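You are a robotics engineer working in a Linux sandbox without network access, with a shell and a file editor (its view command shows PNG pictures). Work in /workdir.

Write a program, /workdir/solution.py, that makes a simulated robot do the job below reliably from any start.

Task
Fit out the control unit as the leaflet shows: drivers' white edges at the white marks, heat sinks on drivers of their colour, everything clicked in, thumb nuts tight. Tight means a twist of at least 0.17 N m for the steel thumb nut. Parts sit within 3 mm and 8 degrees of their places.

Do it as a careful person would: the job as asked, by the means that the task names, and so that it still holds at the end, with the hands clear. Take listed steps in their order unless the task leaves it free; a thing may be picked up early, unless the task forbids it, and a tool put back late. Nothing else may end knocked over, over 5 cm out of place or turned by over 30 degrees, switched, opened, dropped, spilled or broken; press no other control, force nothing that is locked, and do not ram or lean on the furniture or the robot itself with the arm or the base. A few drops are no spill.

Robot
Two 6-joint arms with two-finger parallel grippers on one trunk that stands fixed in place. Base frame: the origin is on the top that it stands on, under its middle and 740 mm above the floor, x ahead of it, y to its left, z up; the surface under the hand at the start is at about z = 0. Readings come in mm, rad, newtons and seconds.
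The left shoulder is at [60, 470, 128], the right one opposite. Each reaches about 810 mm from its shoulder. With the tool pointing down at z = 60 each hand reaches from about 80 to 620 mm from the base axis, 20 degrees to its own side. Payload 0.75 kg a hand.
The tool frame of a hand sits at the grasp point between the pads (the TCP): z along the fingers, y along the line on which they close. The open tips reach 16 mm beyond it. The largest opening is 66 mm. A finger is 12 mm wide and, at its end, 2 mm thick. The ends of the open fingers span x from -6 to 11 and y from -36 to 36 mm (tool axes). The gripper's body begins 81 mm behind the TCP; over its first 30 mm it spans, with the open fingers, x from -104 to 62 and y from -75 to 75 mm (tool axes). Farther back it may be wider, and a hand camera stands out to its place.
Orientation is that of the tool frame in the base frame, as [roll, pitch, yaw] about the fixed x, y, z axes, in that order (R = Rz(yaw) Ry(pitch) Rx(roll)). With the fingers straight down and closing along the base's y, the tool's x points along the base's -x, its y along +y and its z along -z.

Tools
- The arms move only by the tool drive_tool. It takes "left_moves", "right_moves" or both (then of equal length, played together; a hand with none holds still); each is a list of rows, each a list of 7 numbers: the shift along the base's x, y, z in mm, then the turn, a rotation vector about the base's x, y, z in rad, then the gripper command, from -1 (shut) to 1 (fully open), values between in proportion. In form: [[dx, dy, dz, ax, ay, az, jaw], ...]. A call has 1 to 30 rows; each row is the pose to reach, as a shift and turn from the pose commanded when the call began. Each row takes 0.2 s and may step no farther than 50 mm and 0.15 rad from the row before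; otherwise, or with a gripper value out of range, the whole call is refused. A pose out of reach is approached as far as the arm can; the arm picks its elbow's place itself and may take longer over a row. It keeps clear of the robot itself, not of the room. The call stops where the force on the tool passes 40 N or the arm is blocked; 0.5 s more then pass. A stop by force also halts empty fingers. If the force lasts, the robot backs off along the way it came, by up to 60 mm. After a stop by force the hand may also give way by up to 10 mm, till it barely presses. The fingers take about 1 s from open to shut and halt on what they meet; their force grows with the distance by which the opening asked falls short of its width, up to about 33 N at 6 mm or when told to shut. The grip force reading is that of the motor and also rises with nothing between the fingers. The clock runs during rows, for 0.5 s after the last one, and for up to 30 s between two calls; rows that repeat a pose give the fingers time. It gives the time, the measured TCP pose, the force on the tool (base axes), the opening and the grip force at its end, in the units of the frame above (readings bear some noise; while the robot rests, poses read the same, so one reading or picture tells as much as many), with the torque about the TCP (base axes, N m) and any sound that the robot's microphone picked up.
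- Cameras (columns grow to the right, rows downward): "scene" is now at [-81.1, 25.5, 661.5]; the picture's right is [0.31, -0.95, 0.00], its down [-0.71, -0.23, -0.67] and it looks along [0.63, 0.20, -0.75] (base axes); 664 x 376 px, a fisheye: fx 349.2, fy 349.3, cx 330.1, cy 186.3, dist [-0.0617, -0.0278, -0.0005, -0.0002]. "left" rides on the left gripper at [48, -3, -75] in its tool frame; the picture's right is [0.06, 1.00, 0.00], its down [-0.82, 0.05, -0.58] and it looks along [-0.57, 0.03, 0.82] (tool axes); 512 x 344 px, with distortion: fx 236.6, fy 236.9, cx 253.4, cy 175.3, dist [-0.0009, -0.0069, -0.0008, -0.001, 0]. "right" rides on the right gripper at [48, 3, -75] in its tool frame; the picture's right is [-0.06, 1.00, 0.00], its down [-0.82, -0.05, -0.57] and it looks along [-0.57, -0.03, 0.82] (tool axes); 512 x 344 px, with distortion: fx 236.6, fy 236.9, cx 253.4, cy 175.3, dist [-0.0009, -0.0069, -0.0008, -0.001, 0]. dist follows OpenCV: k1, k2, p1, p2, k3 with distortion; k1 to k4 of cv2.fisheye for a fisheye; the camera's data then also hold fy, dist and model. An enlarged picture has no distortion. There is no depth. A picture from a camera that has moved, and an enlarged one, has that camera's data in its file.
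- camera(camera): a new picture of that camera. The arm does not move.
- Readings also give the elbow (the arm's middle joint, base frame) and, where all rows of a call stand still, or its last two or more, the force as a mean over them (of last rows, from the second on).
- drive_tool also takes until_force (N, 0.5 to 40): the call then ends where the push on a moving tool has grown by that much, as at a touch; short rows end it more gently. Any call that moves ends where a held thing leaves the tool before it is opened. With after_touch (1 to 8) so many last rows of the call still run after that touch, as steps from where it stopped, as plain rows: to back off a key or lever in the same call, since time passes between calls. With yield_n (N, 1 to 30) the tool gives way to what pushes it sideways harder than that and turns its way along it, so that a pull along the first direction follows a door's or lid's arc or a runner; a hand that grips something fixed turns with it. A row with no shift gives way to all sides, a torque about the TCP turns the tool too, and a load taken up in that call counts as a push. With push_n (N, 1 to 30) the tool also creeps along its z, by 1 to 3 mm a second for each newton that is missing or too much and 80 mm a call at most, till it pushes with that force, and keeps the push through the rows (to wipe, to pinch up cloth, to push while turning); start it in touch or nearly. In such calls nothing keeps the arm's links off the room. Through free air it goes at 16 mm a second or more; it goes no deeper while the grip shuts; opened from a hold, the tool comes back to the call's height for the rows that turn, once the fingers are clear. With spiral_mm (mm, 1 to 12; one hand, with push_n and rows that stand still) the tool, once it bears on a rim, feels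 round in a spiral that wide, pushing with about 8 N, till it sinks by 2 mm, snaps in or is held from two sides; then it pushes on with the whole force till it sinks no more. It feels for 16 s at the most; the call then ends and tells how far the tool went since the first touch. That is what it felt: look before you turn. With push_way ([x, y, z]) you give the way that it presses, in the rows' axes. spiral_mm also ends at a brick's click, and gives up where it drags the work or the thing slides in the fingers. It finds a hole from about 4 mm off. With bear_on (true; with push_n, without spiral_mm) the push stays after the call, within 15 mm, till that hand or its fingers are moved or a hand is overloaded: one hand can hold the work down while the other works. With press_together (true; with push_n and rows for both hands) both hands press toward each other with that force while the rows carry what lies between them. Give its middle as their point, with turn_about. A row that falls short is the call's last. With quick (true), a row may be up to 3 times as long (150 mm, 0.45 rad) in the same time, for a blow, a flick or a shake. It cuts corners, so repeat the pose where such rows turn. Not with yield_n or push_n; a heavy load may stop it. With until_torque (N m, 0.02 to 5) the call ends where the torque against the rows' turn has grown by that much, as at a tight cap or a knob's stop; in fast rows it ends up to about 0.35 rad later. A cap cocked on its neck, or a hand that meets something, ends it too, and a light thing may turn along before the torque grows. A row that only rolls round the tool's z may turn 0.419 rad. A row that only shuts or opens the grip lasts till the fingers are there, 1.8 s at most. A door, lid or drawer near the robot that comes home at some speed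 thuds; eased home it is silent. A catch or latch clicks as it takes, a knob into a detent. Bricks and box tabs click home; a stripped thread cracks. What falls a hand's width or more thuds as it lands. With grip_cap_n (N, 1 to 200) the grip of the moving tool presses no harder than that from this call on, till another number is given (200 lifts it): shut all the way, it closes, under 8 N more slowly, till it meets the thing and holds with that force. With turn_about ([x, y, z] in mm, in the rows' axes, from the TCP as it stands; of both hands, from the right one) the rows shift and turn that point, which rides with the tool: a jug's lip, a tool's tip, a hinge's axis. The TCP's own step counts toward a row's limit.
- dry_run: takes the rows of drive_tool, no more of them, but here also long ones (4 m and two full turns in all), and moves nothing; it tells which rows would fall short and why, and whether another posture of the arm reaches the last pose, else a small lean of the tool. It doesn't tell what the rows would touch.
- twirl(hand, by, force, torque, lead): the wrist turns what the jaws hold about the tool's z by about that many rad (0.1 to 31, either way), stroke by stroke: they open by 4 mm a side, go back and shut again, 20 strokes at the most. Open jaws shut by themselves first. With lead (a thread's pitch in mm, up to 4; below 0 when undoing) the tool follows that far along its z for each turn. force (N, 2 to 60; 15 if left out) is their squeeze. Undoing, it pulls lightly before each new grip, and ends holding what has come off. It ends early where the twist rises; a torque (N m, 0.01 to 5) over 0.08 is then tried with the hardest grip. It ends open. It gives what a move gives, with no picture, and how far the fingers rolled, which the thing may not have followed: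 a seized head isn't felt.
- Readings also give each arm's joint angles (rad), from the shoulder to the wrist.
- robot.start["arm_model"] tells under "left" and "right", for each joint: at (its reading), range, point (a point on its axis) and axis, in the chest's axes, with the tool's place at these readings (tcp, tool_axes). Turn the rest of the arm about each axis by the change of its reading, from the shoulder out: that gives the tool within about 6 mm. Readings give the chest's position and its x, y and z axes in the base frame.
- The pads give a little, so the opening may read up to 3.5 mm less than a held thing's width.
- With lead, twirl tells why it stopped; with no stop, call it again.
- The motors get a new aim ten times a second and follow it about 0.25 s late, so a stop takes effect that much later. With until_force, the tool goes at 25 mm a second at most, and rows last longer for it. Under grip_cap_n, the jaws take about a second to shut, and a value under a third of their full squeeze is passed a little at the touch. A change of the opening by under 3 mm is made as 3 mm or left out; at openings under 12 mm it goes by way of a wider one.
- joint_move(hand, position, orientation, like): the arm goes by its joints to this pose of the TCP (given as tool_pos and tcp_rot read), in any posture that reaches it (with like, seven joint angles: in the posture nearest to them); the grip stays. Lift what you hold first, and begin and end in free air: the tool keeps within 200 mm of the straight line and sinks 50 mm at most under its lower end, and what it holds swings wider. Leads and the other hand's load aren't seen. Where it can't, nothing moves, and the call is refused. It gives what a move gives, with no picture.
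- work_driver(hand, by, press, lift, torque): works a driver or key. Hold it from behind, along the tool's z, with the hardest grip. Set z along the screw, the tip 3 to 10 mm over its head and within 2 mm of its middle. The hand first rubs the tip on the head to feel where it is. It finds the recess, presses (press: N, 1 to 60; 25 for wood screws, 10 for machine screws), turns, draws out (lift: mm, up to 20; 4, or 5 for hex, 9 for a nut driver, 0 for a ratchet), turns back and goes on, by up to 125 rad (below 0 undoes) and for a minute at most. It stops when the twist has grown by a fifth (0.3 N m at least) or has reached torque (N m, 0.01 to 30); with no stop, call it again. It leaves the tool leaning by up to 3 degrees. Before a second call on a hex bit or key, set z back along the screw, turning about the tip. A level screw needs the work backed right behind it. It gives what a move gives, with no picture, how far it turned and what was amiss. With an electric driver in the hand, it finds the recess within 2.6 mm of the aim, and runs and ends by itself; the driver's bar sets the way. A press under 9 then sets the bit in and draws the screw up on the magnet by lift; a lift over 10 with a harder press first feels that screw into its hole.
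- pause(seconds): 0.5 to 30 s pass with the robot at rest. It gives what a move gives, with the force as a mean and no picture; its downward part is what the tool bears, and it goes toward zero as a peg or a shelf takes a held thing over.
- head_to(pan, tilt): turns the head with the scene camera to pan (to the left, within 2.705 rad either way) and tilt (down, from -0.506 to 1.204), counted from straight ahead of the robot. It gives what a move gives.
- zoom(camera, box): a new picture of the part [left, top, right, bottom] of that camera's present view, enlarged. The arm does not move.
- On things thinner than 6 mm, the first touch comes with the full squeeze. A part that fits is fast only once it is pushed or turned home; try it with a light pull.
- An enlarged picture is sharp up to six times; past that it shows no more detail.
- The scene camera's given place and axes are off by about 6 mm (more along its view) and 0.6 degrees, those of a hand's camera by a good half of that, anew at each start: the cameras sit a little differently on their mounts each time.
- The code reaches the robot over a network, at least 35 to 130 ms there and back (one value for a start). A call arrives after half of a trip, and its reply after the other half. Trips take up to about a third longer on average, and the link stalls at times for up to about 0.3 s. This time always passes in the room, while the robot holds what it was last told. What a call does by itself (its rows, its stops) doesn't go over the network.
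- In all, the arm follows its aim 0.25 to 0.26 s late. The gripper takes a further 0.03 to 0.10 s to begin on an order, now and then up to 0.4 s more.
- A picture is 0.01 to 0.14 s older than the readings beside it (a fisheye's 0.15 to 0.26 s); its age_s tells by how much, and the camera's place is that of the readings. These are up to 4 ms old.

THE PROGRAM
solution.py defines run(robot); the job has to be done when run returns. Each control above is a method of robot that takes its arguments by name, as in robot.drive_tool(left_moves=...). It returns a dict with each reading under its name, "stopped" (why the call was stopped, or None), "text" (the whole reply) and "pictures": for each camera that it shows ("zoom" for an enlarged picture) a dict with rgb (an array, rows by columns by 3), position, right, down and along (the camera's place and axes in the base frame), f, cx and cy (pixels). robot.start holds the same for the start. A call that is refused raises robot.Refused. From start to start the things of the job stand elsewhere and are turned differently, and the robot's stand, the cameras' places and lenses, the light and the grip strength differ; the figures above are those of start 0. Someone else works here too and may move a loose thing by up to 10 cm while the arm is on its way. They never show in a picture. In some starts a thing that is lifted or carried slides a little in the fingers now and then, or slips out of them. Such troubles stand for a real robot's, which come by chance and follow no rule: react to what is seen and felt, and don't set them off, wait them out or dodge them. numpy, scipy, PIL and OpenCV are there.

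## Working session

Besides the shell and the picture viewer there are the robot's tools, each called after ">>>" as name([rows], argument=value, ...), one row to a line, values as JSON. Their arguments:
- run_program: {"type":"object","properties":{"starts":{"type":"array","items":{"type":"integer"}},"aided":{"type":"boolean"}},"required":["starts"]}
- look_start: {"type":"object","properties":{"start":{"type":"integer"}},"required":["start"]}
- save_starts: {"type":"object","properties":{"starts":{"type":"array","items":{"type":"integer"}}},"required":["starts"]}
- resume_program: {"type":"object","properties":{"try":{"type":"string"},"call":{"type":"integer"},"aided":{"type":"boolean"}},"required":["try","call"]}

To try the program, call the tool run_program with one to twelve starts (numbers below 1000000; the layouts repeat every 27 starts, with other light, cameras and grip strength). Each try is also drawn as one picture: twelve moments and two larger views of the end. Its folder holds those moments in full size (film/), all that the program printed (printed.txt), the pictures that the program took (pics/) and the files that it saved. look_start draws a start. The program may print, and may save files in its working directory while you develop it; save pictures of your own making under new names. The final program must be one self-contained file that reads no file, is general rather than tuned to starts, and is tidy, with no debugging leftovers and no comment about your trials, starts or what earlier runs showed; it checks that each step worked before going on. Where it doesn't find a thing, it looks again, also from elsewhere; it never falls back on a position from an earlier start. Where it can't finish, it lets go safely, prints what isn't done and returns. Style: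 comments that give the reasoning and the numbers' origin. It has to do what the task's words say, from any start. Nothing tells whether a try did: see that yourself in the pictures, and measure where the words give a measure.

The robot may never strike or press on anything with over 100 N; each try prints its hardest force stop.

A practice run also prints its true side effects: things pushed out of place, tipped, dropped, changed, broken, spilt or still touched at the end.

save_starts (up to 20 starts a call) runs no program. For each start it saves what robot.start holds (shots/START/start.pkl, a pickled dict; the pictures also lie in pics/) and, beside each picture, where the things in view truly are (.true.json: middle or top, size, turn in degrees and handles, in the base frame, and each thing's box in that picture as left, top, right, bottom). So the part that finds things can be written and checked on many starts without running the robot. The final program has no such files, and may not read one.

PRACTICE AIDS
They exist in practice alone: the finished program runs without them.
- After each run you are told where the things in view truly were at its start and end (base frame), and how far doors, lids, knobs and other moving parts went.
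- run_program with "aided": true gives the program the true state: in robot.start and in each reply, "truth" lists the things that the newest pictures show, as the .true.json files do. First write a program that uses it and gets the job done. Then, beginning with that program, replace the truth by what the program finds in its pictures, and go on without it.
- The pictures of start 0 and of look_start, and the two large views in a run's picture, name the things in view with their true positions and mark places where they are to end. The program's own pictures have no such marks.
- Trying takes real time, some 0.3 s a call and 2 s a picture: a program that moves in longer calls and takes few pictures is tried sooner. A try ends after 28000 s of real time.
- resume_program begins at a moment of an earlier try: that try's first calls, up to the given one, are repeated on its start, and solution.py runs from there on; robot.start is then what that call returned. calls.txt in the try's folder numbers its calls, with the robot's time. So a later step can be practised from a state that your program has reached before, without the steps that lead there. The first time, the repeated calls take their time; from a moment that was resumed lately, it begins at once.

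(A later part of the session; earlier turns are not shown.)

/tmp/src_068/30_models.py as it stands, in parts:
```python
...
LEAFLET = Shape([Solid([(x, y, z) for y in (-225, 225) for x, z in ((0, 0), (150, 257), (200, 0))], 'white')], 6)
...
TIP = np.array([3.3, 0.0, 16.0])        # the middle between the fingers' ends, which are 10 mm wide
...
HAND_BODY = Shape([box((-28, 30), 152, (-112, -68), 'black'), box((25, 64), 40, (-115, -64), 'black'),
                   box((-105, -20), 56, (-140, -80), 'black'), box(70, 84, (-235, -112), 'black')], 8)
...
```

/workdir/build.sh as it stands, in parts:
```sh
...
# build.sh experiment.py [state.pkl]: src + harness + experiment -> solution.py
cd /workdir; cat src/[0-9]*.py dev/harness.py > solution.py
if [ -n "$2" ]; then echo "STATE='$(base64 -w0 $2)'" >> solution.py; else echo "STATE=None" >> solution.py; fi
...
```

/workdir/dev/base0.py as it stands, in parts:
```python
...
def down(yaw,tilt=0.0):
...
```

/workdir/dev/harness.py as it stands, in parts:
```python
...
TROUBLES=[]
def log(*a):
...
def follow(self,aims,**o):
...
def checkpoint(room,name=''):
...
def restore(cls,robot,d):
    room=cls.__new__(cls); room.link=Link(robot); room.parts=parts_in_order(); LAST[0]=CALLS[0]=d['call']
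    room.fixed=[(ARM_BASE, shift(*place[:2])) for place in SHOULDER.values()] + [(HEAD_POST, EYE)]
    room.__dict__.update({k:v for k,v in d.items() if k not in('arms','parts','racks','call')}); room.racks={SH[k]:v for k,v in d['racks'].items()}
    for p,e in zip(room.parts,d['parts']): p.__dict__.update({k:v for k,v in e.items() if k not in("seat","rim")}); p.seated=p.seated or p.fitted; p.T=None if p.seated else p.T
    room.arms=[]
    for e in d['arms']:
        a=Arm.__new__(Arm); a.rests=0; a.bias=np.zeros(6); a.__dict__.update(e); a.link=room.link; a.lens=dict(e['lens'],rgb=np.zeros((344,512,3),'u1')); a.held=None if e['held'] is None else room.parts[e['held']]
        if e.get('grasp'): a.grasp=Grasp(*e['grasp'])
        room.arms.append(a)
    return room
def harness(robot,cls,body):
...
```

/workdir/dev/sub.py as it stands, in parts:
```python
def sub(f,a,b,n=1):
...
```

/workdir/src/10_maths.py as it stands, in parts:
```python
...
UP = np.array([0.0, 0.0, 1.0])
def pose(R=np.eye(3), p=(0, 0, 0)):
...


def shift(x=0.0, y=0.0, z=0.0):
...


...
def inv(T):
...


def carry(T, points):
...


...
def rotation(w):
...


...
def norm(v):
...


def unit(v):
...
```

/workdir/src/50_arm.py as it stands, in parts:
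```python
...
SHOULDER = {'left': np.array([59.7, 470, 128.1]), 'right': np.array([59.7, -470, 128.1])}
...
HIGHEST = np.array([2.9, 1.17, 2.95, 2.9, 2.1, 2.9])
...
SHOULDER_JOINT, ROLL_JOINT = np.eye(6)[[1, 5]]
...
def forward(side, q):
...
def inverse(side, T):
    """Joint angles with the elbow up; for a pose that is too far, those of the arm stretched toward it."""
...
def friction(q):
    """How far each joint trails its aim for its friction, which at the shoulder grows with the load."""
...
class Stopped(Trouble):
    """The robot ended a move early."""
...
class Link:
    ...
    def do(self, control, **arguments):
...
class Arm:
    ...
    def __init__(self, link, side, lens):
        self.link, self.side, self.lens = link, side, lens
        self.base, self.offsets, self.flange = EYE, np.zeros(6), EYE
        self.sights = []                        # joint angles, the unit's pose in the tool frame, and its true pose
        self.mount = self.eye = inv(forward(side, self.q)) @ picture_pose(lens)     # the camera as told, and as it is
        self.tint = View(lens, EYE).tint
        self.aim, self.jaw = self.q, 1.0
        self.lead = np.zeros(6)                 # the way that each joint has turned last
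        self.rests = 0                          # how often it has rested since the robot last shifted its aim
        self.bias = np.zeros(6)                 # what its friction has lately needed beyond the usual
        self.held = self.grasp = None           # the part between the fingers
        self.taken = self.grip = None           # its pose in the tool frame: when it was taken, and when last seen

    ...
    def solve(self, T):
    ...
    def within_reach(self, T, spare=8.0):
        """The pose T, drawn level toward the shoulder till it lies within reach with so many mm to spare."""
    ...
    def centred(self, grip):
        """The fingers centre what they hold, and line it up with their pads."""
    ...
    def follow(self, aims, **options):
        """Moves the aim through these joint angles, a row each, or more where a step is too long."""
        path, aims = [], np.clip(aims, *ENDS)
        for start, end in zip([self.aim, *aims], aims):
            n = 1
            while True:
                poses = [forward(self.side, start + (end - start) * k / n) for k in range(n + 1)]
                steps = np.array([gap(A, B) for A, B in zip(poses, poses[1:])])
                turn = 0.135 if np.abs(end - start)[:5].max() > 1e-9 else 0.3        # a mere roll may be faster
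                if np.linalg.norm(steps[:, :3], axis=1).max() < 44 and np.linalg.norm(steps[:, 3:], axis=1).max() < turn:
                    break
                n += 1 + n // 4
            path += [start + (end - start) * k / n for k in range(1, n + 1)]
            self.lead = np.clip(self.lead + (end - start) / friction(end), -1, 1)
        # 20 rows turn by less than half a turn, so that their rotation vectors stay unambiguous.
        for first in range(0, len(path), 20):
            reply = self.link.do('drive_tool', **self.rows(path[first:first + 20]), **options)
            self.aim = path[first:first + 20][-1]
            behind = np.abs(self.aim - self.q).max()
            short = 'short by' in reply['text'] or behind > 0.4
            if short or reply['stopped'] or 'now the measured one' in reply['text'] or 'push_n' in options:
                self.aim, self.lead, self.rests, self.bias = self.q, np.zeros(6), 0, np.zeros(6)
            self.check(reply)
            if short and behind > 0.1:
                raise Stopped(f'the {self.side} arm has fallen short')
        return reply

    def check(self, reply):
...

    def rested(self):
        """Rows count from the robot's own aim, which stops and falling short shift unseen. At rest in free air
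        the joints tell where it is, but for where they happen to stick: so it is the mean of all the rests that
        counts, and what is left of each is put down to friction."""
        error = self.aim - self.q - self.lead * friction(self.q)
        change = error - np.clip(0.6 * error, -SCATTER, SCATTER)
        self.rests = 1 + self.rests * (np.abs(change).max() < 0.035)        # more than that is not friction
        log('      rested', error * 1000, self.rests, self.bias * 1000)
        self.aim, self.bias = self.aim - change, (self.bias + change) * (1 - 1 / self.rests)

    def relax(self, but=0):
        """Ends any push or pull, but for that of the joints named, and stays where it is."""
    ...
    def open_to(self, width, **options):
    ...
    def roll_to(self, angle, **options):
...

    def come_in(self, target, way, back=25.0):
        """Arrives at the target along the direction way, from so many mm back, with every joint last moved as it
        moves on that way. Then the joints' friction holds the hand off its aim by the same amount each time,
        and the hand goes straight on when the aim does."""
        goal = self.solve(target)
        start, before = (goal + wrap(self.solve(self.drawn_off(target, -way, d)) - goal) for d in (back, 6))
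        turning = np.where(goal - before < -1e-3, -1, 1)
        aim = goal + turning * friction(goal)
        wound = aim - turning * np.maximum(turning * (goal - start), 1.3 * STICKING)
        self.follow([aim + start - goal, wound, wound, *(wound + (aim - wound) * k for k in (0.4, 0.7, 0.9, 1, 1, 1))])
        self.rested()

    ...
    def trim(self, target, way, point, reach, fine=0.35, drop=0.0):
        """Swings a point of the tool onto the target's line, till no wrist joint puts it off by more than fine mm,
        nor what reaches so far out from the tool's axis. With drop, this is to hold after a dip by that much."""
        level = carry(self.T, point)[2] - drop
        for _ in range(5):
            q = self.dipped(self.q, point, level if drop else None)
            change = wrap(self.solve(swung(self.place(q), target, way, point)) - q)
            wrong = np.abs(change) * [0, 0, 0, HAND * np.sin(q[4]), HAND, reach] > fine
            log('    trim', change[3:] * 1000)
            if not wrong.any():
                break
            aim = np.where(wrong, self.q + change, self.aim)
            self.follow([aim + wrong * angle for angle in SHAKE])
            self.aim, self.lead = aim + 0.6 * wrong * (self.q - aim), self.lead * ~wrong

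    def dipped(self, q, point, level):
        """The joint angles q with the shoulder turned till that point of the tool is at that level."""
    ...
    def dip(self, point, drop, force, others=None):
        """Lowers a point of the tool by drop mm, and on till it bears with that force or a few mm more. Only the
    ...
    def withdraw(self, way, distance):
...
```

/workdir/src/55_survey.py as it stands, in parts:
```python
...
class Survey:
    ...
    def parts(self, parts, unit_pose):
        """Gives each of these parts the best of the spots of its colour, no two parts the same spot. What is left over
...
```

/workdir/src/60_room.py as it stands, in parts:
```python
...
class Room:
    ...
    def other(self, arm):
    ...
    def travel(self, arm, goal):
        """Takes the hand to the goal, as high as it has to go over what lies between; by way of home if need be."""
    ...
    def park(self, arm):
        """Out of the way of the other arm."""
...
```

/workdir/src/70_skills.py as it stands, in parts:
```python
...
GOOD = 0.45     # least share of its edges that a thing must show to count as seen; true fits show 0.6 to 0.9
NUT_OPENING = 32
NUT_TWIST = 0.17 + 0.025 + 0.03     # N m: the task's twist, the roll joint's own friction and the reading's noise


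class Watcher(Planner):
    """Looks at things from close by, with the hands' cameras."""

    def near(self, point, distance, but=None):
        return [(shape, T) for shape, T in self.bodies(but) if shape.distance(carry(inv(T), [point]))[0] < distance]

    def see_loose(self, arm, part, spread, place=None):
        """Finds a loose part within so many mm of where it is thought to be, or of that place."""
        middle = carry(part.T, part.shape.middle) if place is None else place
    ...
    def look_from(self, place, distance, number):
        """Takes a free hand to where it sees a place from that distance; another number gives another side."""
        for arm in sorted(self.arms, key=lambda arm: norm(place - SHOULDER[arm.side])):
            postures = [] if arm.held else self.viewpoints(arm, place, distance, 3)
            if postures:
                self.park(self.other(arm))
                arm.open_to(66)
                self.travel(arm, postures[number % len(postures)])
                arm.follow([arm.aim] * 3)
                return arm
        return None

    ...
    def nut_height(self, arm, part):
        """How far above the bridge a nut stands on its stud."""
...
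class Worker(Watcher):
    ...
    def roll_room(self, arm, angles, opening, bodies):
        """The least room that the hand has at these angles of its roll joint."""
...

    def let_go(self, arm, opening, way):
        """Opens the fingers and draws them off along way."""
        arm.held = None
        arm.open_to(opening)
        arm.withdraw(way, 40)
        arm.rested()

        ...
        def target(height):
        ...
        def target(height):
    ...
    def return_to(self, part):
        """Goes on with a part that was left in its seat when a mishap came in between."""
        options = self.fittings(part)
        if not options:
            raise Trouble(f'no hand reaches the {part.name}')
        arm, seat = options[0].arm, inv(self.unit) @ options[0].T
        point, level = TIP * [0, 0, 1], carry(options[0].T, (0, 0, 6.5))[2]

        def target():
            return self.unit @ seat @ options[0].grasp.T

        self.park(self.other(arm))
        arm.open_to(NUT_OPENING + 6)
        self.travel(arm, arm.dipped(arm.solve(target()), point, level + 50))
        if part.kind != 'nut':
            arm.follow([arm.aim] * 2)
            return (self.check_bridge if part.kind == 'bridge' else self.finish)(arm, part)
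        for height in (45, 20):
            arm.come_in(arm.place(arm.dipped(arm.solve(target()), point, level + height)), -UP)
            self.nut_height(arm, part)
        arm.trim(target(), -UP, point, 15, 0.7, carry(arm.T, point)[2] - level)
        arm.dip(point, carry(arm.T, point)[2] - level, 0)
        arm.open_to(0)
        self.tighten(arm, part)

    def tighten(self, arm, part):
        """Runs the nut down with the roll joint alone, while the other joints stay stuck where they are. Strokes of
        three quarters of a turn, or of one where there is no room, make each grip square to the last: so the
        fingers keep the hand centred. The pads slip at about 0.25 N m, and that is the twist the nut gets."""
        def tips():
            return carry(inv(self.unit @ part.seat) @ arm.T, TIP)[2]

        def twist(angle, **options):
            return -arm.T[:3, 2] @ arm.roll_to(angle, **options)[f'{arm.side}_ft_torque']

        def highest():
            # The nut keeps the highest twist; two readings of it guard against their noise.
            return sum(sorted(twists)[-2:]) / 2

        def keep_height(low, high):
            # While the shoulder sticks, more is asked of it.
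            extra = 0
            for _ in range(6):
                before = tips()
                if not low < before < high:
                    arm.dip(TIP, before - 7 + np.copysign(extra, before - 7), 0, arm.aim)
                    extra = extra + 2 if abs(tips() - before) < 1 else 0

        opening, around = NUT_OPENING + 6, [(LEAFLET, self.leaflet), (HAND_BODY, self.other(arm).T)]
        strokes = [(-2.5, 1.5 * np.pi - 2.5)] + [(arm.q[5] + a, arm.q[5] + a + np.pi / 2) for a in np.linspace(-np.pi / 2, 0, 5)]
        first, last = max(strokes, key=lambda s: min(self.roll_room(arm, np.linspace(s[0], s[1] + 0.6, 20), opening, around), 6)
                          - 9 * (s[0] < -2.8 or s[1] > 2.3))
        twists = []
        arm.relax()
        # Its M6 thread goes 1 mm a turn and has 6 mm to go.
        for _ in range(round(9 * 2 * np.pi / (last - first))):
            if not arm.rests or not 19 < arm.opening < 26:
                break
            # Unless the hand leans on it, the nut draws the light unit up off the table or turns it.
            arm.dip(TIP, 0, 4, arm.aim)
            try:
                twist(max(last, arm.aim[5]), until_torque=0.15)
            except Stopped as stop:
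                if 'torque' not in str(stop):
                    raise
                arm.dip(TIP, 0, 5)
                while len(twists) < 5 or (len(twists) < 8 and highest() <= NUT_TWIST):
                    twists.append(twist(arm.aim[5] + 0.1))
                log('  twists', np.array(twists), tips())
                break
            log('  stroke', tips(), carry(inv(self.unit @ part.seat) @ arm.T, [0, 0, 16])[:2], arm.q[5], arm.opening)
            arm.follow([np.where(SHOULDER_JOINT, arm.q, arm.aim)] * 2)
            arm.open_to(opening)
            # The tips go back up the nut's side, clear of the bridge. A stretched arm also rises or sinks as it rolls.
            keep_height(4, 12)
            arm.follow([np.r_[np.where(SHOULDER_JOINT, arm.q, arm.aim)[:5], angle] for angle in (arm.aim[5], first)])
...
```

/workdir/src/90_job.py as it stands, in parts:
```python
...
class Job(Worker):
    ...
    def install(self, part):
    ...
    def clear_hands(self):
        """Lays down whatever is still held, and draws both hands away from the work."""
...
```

```bash
cd /workdir; cp -r src /tmp/src_069; cat > /tmp/ed.py <<'EOF'
exec(open('dev/sub.py').read())
sub('50', """        self.bias = np.zeros(6)                 # what its friction has lately needed beyond the usual
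""", """        self.bias = np.zeros(6)                 # what its friction has lately needed beyond the usual
        self.aligned = False                    # the lean of the robot's aim has been measured
""")
sub('50', """                self.aim, self.lead, self.rests, self.bias = self.q, np.zeros(6), 0, np.zeros(6)
            self.check(reply)""", """                self.forget_aim()
            self.check(reply)""")
sub('50', """                self.aim, self.lead, self.rests, self.bias = self.q, np.zeros(6), 0, np.zeros(6)
                log('  unfold', self.q)""", """                self.forget_aim()
                log('  unfold', self.q)""")
sub('50', " or 'now the measured one' in reply['text'] or 'push_n' in options:", " or 'now the measured one' in reply['text']:")
sub('50', """    def rested(self):""", """    def forget_aim(self):
        self.aim, self.lead, self.rests, self.bias, self.aligned = self.q, np.zeros(6), 0, np.zeros(6), False

    def revise(self, aim, bias):
        \"\"\"Takes another view of where the robot aims, but keeps the lean of that aim if it has been measured.\"\"\"
        lost = (self.aim + self.bias - aim - bias) * self.aligned
        self.aim, self.bias = aim, bias + [0, 0, 0, lost[3], lost[[1, 2, 4]].sum(), 0]

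    def rested(self):""")
sub('50', "        self.aim, self.bias = self.aim - change, (self.bias + change) * (1 - 1 / self.rests)\n",
          "        self.revise(self.aim - change, (self.bias + change) * (1 - 1 / self.rests))\n")
sub('50', """            self.aim, self.lead = aim + 0.6 * wrong * (self.q - aim), self.lead * ~wrong
""", """            self.revise(aim + 0.6 * wrong * (self.q - aim), self.bias)
            self.lead = self.lead * ~wrong
""")
sub('50', """    def come_in(self, target, way, back=25.0):""", """    def align(self, turns):
        \"\"\"Where the robot's aim leans against the one kept here, a roll swings the wrist round on a cone. A stretched
        elbow shows that swing enlarged, so rolls by these turns and back tell the lean.\"\"\"
        start, q = self.aim[5], self.q

        def swing(lean, turn):
            T = forward(self.side, q + [0, 0, 0, *lean, 0])
            return inverse(self.side, pose(rotation(turn * forward(self.side, q)[:3, 2]) @ T[:3, :3], T[:3, 3]))[2] - q[2]

        def measured(turn):
            self.roll_to(start + turn)
            there = self.q[2]
            self.roll_to(start)
            # An elbow that has moved at all has trailed its aim both ways.
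            return there - self.q[2] + 2 * friction(q)[2] * np.clip((there - self.q[2]) / 0.012, -1, 1)

        for _ in range(3):
            swings = np.array([measured(turn) for turn in turns])
            if not self.rests:
                return
            lean = least_squares(lambda lean: np.r_[[swing(lean, turn) for turn in turns] - swings, 0.5 * lean], np.zeros(2)).x
            log('  align', swings * 1000, lean * 1000, q[2])
            self.bias, self.aligned = self.bias + [0, 0, 0, *lean, 0], True
            if np.abs(swings).max() < 0.03:
                return

    def come_in(self, target, way, back=25.0):""")
sub('70', """NUT_OPENING = 32
""", """NUT_OPENING = 32
STRETCHED = 0.9     # below this angle the elbow turns by over 10 mrad for each mm that the wrist goes in or out
""")
sub('70', """        arm.held = None
        arm.open_to(opening)
        arm.withdraw(way, 40)""", """        arm.held, arm.aligned = None, False
        arm.open_to(opening)
        arm.withdraw(way, 40)""")
sub('70', """    def let_go(self, arm, opening, way):""", """    def prepare_rolls(self, arm, target):
        \"\"\"An arm that is to roll its wrist at a far target first tries that in the free air above it.\"\"\"
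        if arm.solve(target)[2] < STRETCHED:
            self.travel(arm, arm.solve(arm.within_reach(shift(z=70) @ target, 22)))
            arm.follow([arm.aim] * 2)
            turn, bodies = -np.copysign(2.8, arm.aim[5]), self.bodies()
            for share in (1, 0.5, -0.5):
                angles = arm.aim[5] + np.linspace(0, share * turn, 12)
                if abs(angles[-1]) < HIGHEST[5] and self.roll_room(arm, angles, arm.opening, bodies) > 15:
                    return arm.align([share * turn / 2, share * turn])

    def let_go(self, arm, opening, way):""")
sub('70', """        self.park(self.other(arm))
        self.travel(arm, arm.solve(arm.within_reach(target(part.rim + 33))))""", """        self.park(self.other(arm))
        if part.kind == 'nut':
            self.prepare_rolls(arm, target(part.rim))
        self.travel(arm, arm.solve(arm.within_reach(target(part.rim + 33))))""")
sub('70', """        arm.open_to(NUT_OPENING + 6)
        self.travel(arm, arm.dipped(""", """        arm.open_to(NUT_OPENING + 6)
        if part.kind == 'nut':
            self.prepare_rolls(arm, target())
        self.travel(arm, arm.dipped(""")
s=open('src/70_skills.py').read()
i=s.index("    def tighten(self, arm, part):")
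s=s[:i]+'''    def tighten(self, arm, part):
        """Tightens the nut that the fingers hold on its stud, lets go of it and checks that it is down."""
        twists = []
        with contextlib.suppress(Stopped):
            self.run_down(arm, part, twists)
        # The roll keeps its twist till the fingers open: taken back, it might undo the nut a little.
        with contextlib.suppress(Stopped):
            arm.relax(but=ROLL_JOINT)
        self.let_go(arm, NUT_OPENING + 6, UP)
        part.fitted = self.nut_height(arm, part) < 2.5 and highest(twists) > NUT_TWIST
        if part.fitted:
            print(f'The {part.name} is tight: the wrist reads {highest(twists):.2f} N m.')

    def run_down(self, arm, part, twists):
        """Runs the nut down with the roll joint alone, while the other joints stay stuck where they are, and adds the
        last twists to the list. Strokes of three quarters of a turn, or of one where there is no room, make each grip
        square to the last: so the fingers keep the hand centred. The pads slip at about 0.25 N m, and that is the
        twist the nut gets."""
        def tips():
            return carry(inv(self.unit @ part.seat) @ arm.T, TIP)[2]

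        def roll(angle, **options):
            reply = arm.roll_to(angle, **options)
            # A load of 10 N and the friction keep the elbow 30 mrad from its aim at most.
            if abs(arm.aim - arm.q)[2] > 0.06:
                arm.forget_aim()
                raise Stopped(f'the {arm.side} arm has swung as it rolled')
            return -arm.T[:3, 2] @ reply[f'{arm.side}_ft_torque']

        def keep_height(low, high):
            # While the shoulder sticks, more is asked of it.
            extra = 0
            for _ in range(6):
                before = tips()
                if not low < before < high:
                    drop = before - low - 3
                    arm.dip(TIP, drop + np.copysign(extra, drop), 0, arm.aim)
                    extra = extra + 2 if abs(tips() - before) < 1 else 0
            if not low - 2.5 < tips() < high + 4:
                raise Stopped(f'the {arm.side} hand does not keep its height')

        def ease_shoulder():
            arm.follow([np.where(SHOULDER_JOINT, arm.q, arm.aim)] * 2)

        opening, around = NUT_OPENING + 6, [(LEAFLET, self.leaflet), (HAND_BODY, self.other(arm).T)]
        strokes = [(-2.5, 1.5 * np.pi - 2.5)] + [(arm.q[5] + a, arm.q[5] + a + np.pi / 2) for a in np.linspace(-np.pi / 2, 0, 5)]
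        first, last = max(strokes, key=lambda s: min(self.roll_room(arm, np.linspace(s[0], s[1] + 0.6, 20), opening, around), 6)
                          - 9 * (s[0] < -2.8 or s[1] > 2.3))
        # On the way back the open tips have to clear the bridge; a stretched arm rises or sinks by some mm as it rolls.
        clear = 11 if arm.q[2] < STRETCHED else 4
        arm.relax()
        # Its M6 thread goes 1 mm a turn and has 6 mm to go.
        for _ in range(round(9 * 2 * np.pi / (last - first))):
            if not arm.rests or not 19 < arm.opening < 26:
                return
            # Unless the hand leans on it, the nut draws the light unit up off the table or turns it.
            arm.dip(TIP, 0, 4, arm.aim)
            try:
                roll(max(last, arm.aim[5]), until_torque=0.15)
            except Stopped as stop:
                if 'torque' not in str(stop):
                    raise
                # After some 0.8 rad of slipping, the pads would have worked their way off the nut.
                arm.dip(TIP, 0, 5)
                while len(twists) < 4 or (len(twists) < 6 and highest(twists) <= NUT_TWIST):
                    twists.append(roll(arm.aim[5] + 0.1))
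                log('  twists', np.array(twists), tips())
                return
            log('  stroke', tips(), carry(inv(self.unit @ part.seat) @ arm.T, [0, 0, 16])[:2], arm.q[5], arm.opening)
            ease_shoulder()
            arm.open_to(opening)
            keep_height(clear, clear + 8)
            ease_shoulder()
            roll(first)
            keep_height(4, 10)
            arm.open_to(0)
'''
s=s.replace('''class Watcher(Planner):''','''def highest(twists):
    """A nut keeps the highest twist that it was given; two readings of it guard against their noise."""
    return sum(sorted(twists)[-2:]) / 2


class Watcher(Planner):''')
open('src/70_skills.py','w').write(s)
sub('dev/harness.py','a.rests=0;','a.aligned=False; a.rests=0;')
EOF
python3 /tmp/ed.py; grep -n "push_n" src/*.py; cat > dev/x_last.py <<'EOF'
def body(room):
    room.install(room.parts[14]); room.link.do('pause',seconds=.5); checkpoint(room,'orange bridge')
    far=lambda p: min(norm((room.unit@p.seat)[:3,3]-s) for s in SHOULDER.values())
    p=max(room.parts[15:17],key=far); log('FAR',far(p))
    room.install(p); room.link.do('pause',seconds=.5); checkpoint(room,p.name)
    room.clear_hands(); print('\n'*3+' '*1500); print('REPORT',p.fitted,TROUBLES)
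LIMIT[0]=450
def run(robot): harness(robot,Job,body)
EOF
./build.sh dev/x_last.py
```

```text
2616 solution.py
```

>>> run_program(starts=[11,54,60,46], aided=true)

```text
start 11: the program ran to its end; ended at 760 s after 327 calls; force stops 0; side effects: none; picture: runs/070_start11/film.png
truly, at the start (base frame, mm): control unit middle [321.0, 12.0, 47.0], turned -3.0 degrees; fan bridge middle [389.0, 268.0, 7.0], turned 97.0 degrees; red motor driver middle [269.0, 238.0, 7.0], turned -149.0 degrees; green motor driver middle [188.0, 415.0, 7.0], turned -166.0 degrees; blue motor driver middle [402.0, 129.0, 7.0], turned 44.0 degrees; purple motor driver middle [142.0, 286.0, 12.0], turned -62.0 degrees; red heat sink middle [320.0, 324.0, 7.0], turned -74.0 degrees; green heat sink middle [460.0, 112.0, 7.0], turned 68.0 degrees; blue heat sink middle [453.0, 310.0, 7.0], turned -167.0 degrees; purple heat sink middle [494.0, 149.0, 7.0], turned -47.0 degrees; red blade fuse middle [400.0, -131.0, 3.0], turned 104.0 degrees; blue blade fuse middle [475.0, -372.0, 3.0], turned 66.0 degrees; yellow blade fuse middle [353.0, -220.0, 3.0], turned -82.0 degrees; relay middle [339.0, -110.0, 7.0], turned 150.0 degrees; green terminal block middle [171.0, -228.0, 6.0], turned 39.0 degrees; orange terminal block middle [333.0, -166.0, 6.0], turned -125.0 degrees
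truly, at the end (base frame, mm): control unit middle [321.0, 12.0, 47.0], turned -3.0 degrees; fan bridge middle [321.0, 33.0, 83.0], turned 177.0 degrees; red motor driver middle [269.0, 238.0, 7.0], turned -149.0 degrees; green motor driver middle [188.0, 415.0, 7.0], turned -166.0 degrees; blue motor driver middle [402.0, 129.0, 7.0], turned 44.0 degrees; purple motor driver middle [142.0, 286.0, 12.0], turned -62.0 degrees; red heat sink middle [320.0, 324.0, 7.0], turned -74.0 degrees; green heat sink middle [460.0, 112.0, 7.0], turned 68.0 degrees; blue heat sink middle [453.0, 310.0, 7.0], turned -167.0 degrees; purple heat sink middle [494.0, 149.0, 7.0], turned -47.0 degrees; red blade fuse middle [400.0, -131.0, 3.0], turned 104.0 degrees; relay middle [339.0, -110.0, 7.0], turned 150.0 degrees; green terminal block middle [171.0, -228.0, 6.0], turned 39.0 degrees; orange terminal block middle [333.0, -166.0, 6.0], turned -125.0 degrees; steel thumb nut middle [371.0, -5.0, 53.0], turned -8.0 degrees; steel thumb nut middle [494.0, -297.0, 7.0], turned -81.0 degrees
 45.33] moved [-0.51  1.67 -4.87] tilt 7.34
[306]   see steel nut 90 0.51 0.57 [365.93  -8.9   43.17] moved [-0.33 -0.33 -7.03] tilt 18.78
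[306]   see steel nut 1 0.0 0.59 [367.31  -6.79  38.21] moved [  1.06   1.78 -11.99] tilt 17.84
[306] TROUBLE no hand can take the steel nut where it lies
Amiss: no hand can take the steel nut where it lies.
[307]       rested [-0.01  0.36 -0.6  -0.    0.24 -0.02] 12 [-1.99  0.42 -0.97  0.02  0.96 -2.59]
[309]       rested [ 0.8   1.89 -1.5   0.18  2.44 -1.02] 15 [0. 0. 0. 0. 0. 0.]
[310]   travel right 1 5 30
[313]   see steel nut 2 0.49 0.51 [365.77  -6.22  44.13] moved [ 0.02  0.67 -6.07] tilt 6.07
[313]   see steel nut 90 0.49 0.58 [365.83  -8.76  43.2 ] moved [ 0.08 -1.87 -7.  ] tilt 18.57
[313]   see steel nut 1 0.49 0.51 [366.33  -5.97  43.7 ] moved [ 0.59  0.93 -6.5 ] tilt 9.83
[313] TROUBLE no hand can take the steel nut where it lies
Amiss: no hand can take the steel nut where it lies.
[314]       rested [-0.46 -1.    0.8   0.02 -1.8  -0.47] 13 [-1.83  0.52 -1.11  0.02  0.97 -2.38]
[316]       rested [ 1.5   3.38 -5.43 -3.08  7.84  0.07] 16 [0. 0. 0. 0. 0. 0.]
[317]   travel right 1 5 30
[320]   see steel nut 2 0.51 0.47 [365.7   -7.57  46.56] moved [-0.06 -1.35 -3.64] tilt 7.17
[320]   see steel nut 90 0.52 0.55 [365.89  -9.18  43.56] moved [ 0.12 -2.95 -6.64] tilt 18.5
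[320]   see steel nut 1 0.0 0.51 [367.57  -4.29  39.95] moved [  1.8    1.93 -10.25] tilt 9.75
[320] TROUBLE no hand can take the steel nut where it lies
Amiss: no hand can take the steel nut where it lies.
[321]       rested [0. 0. 0. 0. 0. 0.] 14 [-1.86  0.11 -0.73  0.03  0.23 -2.37]
[323]       rested [ 1.38  1.45 -4.24 -2.03  8.61 -0.15] 17 [0. 0. 0. 0. 0. 0.]
[324]   travel right 1 5 30
[327]   see steel nut 2 0.51 0.51 [365.6   -6.11  44.06] moved [-0.11  1.46 -6.14] tilt 4.04
[327]   see steel nut 90 0.5 0.56 [365.68  -8.94  43.41] moved [-0.03 -1.37 -6.79] tilt 18.62
[327]   see steel nut 1 0.5 0.55 [365.62  -9.05  43.67] moved [-0.08 -1.48 -6.53] tilt 18.72
[327] TROUBLE no hand can take the steel nut where it lies
Amiss: no hand can take the steel nut where it lies.
EXC ['Traceback (most recent call last):', 'File "solution.py", line 2605, in harness', 'File "solution.py", line 2613, in body', 'File "solution.py", line 2511, in install', 'File "solution.py", line 2502, in install', 'File "solution.py", line 2446, in fetch', '<run_path>.Trouble: no hand can take the steel nut where it lies']
[327] END real 744.45 cpu 265.79 sim 760.0

start 54: the program ran to its end; ended at 591 s after 317 calls; force stops 0; side effects: none; picture: runs/070_start54/film.png
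truly, at the start (base frame, mm): control unit middle [387.0, 133.0, 47.0], turned -180.0 degrees; fan bridge middle [524.0, 370.0, 7.0], turned 135.0 degrees; red motor driver middle [123.0, 327.0, 7.0], turned -14.0 degrees; green motor driver middle [332.0, 444.0, 7.0], turned -4.0 degrees; blue motor driver middle [253.0, 218.0, 7.0], turned -4.0 degrees; purple motor driver middle [197.0, 268.0, 12.0], turned -91.0 degrees; red heat sink middle [286.0, 350.0, 7.0], turned -97.0 degrees; green heat sink middle [329.0, 250.0, 7.0], turned -21.0 degrees; blue heat sink middle [406.0, 548.0, 7.0], turned 127.0 degrees; purple heat sink middle [400.0, 316.0, 7.0], turned 18.0 degrees; red blade fuse middle [366.0, 3.0, 3.0], turned 27.0 degrees; blue blade fuse middle [228.0, 109.0, 3.0], turned -115.0 degrees; yellow blade fuse middle [193.0, -185.0, 3.0], turned 131.0 degrees; relay middle [432.0, -81.0, 7.0], turned 127.0 degrees; green terminal block middle [301.0, 10.0, 6.0], turned -36.0 degrees; orange terminal block middle [204.0, 37.0, 6.0], turned -145.0 degrees
truly, at the end (base frame, mm): control unit middle [386.0, 135.0, 47.0], turned -179.0 degrees; fan bridge middle [386.0, 113.0, 83.0], turned -179.0 degrees; red motor driver middle [123.0, 327.0, 7.0], turned -14.0 degrees; green motor driver middle [332.0, 444.0, 7.0], turned -4.0 degrees; blue motor driver middle [253.0, 218.0, 7.0], turned -4.0 degrees; purple motor driver middle [197.0, 268.0, 12.0], turned -91.0 degrees; red heat sink middle [286.0, 350.0, 7.0], turned -97.0 degrees; green heat sink middle [329.0, 250.0, 7.0], turned -21.0 degrees; blue heat sink middle [406.0, 548.0, 7.0], turned 127.0 degrees; purple heat sink middle [400.0, 316.0, 7.0], turned 18.0 degrees; red blade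 fuse middle [366.0, 3.0, 3.0], turned 27.0 degrees; blue blade fuse middle [228.0, 109.0, 3.0], turned -115.0 degrees; yellow blade fuse middle [193.0, -185.0, 3.0], turned 131.0 degrees; relay middle [432.0, -81.0, 7.0], turned 127.0 degrees; green terminal block middle [301.0, 10.0, 6.0], turned -36.0 degrees; orange terminal block middle [204.0, 37.0, 6.0], turned -145.0 degrees
 0.33 0.   0.   0.  ]
[297]       rested [-0.03  0.22 -6.16 -0.39  6.89  6.51] 3 [-0.63  0.59 -2.73  0.27  8.12  1.63]
[298]   unit 0.68 287 [-0.02  0.31 -0.2  -0.01 -0.03 -0.  ] z -0.74
[298]   nut height 0.68 [0.09 0.12 0.49 0.   0.   0.  ]
[298]     trim [-1.53  1.52  6.57]
[303] STOPPED drive_tool stopped in row 2 (left hand): the torque grew by the amount asked; the commanded pose is now the measured one
[308]   twists [0.2  0.26 0.26 0.32] 2.54
[311]       rested [ 1.04 -9.04 -8.49 -4.81 -4.6  14.46] 1 [0. 0. 0. 0. 0. 0.]
[312]   unit 0.57 254 [ 0.09 -0.23  0.48  0.01  0.02  0.05] z -0.25
[312]   nut height 0.65 [ 0.05  0.16  0.37 -0.    0.   -0.  ]
The steel nut is tight: the wrist reads 0.29 N m.
[313] CHECKPOINT steel nut
[315]       rested [ -0.14  10.69 -23.55  -1.69  21.69  -0.27] 2 [ 0.  0.  0. -0.  0.  0.]
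[316]       rested [-1.3   0.07 -0.4   0.03  0.35 -1.31] 6 [0. 0. 0. 0. 0. 0.]
[316]   travel left 1 20 30



                                                                                                                                                                                                                                                                                                                                                                                                                                                                                                                                                                                                                                                                                                                                                                                                                                                                                                                                                                                                                                                                                                                                                                                                                                                                                                                                                                                                                                                                                                                                                            
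REPORT True []
[317] END real 479.98 cpu 31.83 sim 590.8

start 60: the program ran to its end; ended at 532 s after 305 calls; force stops 0; side effects: none; picture: runs/070_start60/film.png
truly, at the start (base frame, mm): control unit middle [284.0, 132.0, 47.0], turned 47.0 degrees; fan bridge middle [489.0, 511.0, 7.0], turned 26.0 degrees; red motor driver middle [202.0, 360.0, 12.0], turned -84.0 degrees; green motor driver middle [195.0, 569.0, 7.0], turned -124.0 degrees; blue motor driver middle [200.0, 285.0, 8.0], turned 64.0 degrees; purple motor driver middle [197.0, 407.0, 12.0], turned -84.0 degrees; red heat sink middle [278.0, 459.0, 7.0], turned 171.0 degrees; green heat sink middle [291.0, 284.0, 7.0], turned 176.0 degrees; blue heat sink middle [339.0, 516.0, 7.0], turned -103.0 degrees; purple heat sink middle [360.0, 286.0, 7.0], turned -179.0 degrees; red blade fuse middle [426.0, -37.0, 3.0], turned 167.0 degrees; blue blade fuse middle [403.0, -185.0, 3.0], turned -4.0 degrees; yellow blade fuse middle [441.0, 121.0, 3.0], turned -68.0 degrees; relay middle [422.0, -97.0, 7.0], turned 121.0 degrees; green terminal block middle [80.0, -222.0, 6.0], turned 28.0 degrees; orange terminal block middle [334.0, -163.0, 6.0], turned 7.0 degrees
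truly, at the end (base frame, mm): control unit middle [282.0, 128.0, 47.0], turned 48.0 degrees; fan bridge middle [265.0, 144.0, 83.0], turned -132.0 degrees; red motor driver middle [202.0, 360.0, 12.0], turned -84.0 degrees; green motor driver middle [195.0, 569.0, 7.0], turned -124.0 degrees; blue motor driver middle [200.0, 285.0, 8.0], turned 64.0 degrees; purple motor driver middle [197.0, 407.0, 12.0], turned -84.0 degrees; red heat sink middle [278.0, 459.0, 7.0], turned 171.0 degrees; green heat sink middle [291.0, 284.0, 7.0], turned 176.0 degrees; blue heat sink middle [339.0, 516.0, 7.0], turned -103.0 degrees; purple heat sink middle [360.0, 286.0, 7.0], turned -179.0 degrees; red blade fuse middle [426.0, -37.0, 3.0], turned 167.0 degrees; yellow blade fuse middle [441.0, 121.0, 3.0], turned -68.0 degrees; relay middle [422.0, -97.0, 7.0], turned 121.0 degrees; green terminal block middle [80.0, -222.0, 6.0], turned 28.0 degrees; orange terminal block middle [334.0, -163.0, 6.0], turned 7.0 degrees; steel thumb nut middle [202.0, 72.0, 91.0], turned -165.0 degrees
.31 -0.   -0.   -0.  ]
[284]       rested [ 2.09  0.1  -5.64 -1.06  3.58  6.73] 5 [ 1.    0.83 -2.39 -0.22  1.24  1.3 ]
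[285]   unit 0.84 450 [ 0.27  0.28  0.13 -0.01 -0.05  0.01] z -0.17
[285]   nut height 0.7 [-0.09 -0.05  0.13  0.   -0.    0.  ]
[285]     trim [ 3.47 -0.84  2.97]
[290] STOPPED drive_tool stopped in row 2 (left hand): the torque grew by the amount asked; the commanded pose is now the measured one
[295]   twists [0.23 0.28 0.28 0.28] 5.11
[298]       rested [ 0.78 -3.28 -2.65 -3.89  2.86 18.03] 1 [0. 0. 0. 0. 0. 0.]
[299]   unit 0.76 503 [-0.09  0.17 -0.33  0.02 -0.02  0.09] z -0.49
[299]   nut height 0.72 [ 0.09  0.05  0.25 -0.    0.    0.  ]
The steel nut is tight: the wrist reads 0.28 N m.
[300] CHECKPOINT steel nut
[302]       rested [ 0.65 -0.95 -0.37 -3.   -1.77  7.66] 2 [ 0.  0.  0. -0.  0.  0.]
[303]       rested [-0.01  0.03 -7.04 -0.    3.   -0.01] 2 [0. 0. 0. 0. 0. 0.]
[303]   travel left 1 21 30



                                                                                                                                                                                                                                                                                                                                                                                                                                                                                                                                                                                                                                                                                                                                                                                                                                                                                                                                                                                                                                                                                                                                                                                                                                                                                                                                                                                                                                                                                                                                                            
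REPORT True []
[305] END real 453.97 cpu 26.61 sim 531.7

start 46: the program ran to its end; ended at 626 s after 347 calls; force stops 0; side effects: none; picture: runs/070_start46/film.png
truly, at the start (base frame, mm): control unit middle [353.0, -72.0, 47.0], turned 30.0 degrees; fan bridge middle [514.0, 235.0, 7.0], turned 43.0 degrees; red motor driver middle [267.0, 111.0, 11.0], turned -172.0 degrees; green motor driver middle [107.0, 225.0, 7.0], turned -138.0 degrees; blue motor driver middle [173.0, -32.0, 7.0], turned -163.0 degrees; purple motor driver middle [113.0, 133.0, 7.0], turned -178.0 degrees; red heat sink middle [214.0, 161.0, 7.0], turned -115.0 degrees; green heat sink middle [404.0, 66.0, 7.0], turned -53.0 degrees; blue heat sink middle [257.0, 315.0, 7.0], turned -1.0 degrees; purple heat sink middle [336.0, 69.0, 7.0], turned -47.0 degrees; red blade fuse middle [160.0, -270.0, 3.0], turned -129.0 degrees; blue blade fuse middle [196.0, -433.0, 3.0], turned -85.0 degrees; relay middle [151.0, -188.0, 7.0], turned 94.0 degrees; green terminal block middle [347.0, -529.0, 6.0], turned -75.0 degrees; orange terminal block middle [346.0, -412.0, 6.0], turned 139.0 degrees; steel thumb nut middle [395.0, -355.0, 7.0], turned 166.0 degrees
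truly, at the end (base frame, mm): control unit middle [355.0, -72.0, 47.0], turned 30.0 degrees; fan bridge middle [343.0, -53.0, 83.0], turned -150.0 degrees; red motor driver middle [267.0, 111.0, 11.0], turned -172.0 degrees; green motor driver middle [107.0, 225.0, 7.0], turned -138.0 degrees; blue motor driver middle [173.0, -32.0, 7.0], turned -163.0 degrees; purple motor driver middle [113.0, 133.0, 7.0], turned -178.0 degrees; green heat sink middle [404.0, 66.0, 7.0], turned -53.0 degrees; blue heat sink middle [257.0, 315.0, 7.0], turned -1.0 degrees; purple heat sink middle [336.0, 69.0, 7.0], turned -47.0 degrees; red blade fuse middle [160.0, -270.0, 3.0], turned -129.0 degrees; blue blade fuse middle [196.0, -433.0, 3.0], turned -85.0 degrees; yellow blade fuse middle [414.0, -486.0, 3.0], turned 20.0 degrees; relay middle [151.0, -188.0, 7.0], turned 94.0 degrees; green terminal block middle [347.0, -529.0, 6.0], turned -75.0 degrees; orange terminal block middle [346.0, -412.0, 6.0], turned 139.0 degrees; steel thumb nut middle [395.0, -355.0, 7.0], turned 166.0 degrees
25]
[316]   unit 0.59 882 [-0.09  0.15  0.08 -0.01  0.   -0.06] z 0.1
[316]   nut height 0.68 [-0.17  0.02  2.76 -0.   -0.    0.  ]
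[316]     trim [2.49 2.78 2.41]
[321]   stroke 2.14 [-0.35 -1.53] 2.5 23.0
[332] STOPPED drive_tool stopped in row 7 (right hand): the torque grew by the amount asked; the commanded pose is now the measured one
[337]   twists [0.06 0.19 0.6  0.88] 0.78
[340]       rested [  0.64  15.13 -49.95  -7.05  33.29  16.84] 1 [0. 0. 0. 0. 0. 0.]
[341]   unit 0.66 235 [ 0.69 -0.13  0.09  0.03 -0.02 -0.43] z 0.19
[341]   nut height 0.71 [-0.03  0.06  1.9  -0.    0.   -0.  ]
The steel nut is tight: the wrist reads 0.74 N m.
[342] TRUE steel thumb nut [102.79  30.51  92.74] yaw 156 tilt 0
[342] CHECKPOINT steel nut
[343]       rested [ 1.31  0.37 -0.61  0.01  0.25 -0.68] 4 [0. 0. 0. 0. 0. 0.]
[345]       rested [ -0.82  -7.43  20.02  -1.85 -10.74  -0.17] 2 [ 0.  0.  0. -0.  0.  0.]
[345]   travel right 1 22 30



                                                                                                                                                                                                                                                                                                                                                                                                                                                                                                                                                                                                                                                                                                                                                                                                                                                                                                                                                                                                                                                                                                                                                                                                                                                                                                                                                                                                                                                                                                                                                            
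REPORT True []
[347] END real 517.96 cpu 31.9 sim 626.3
```

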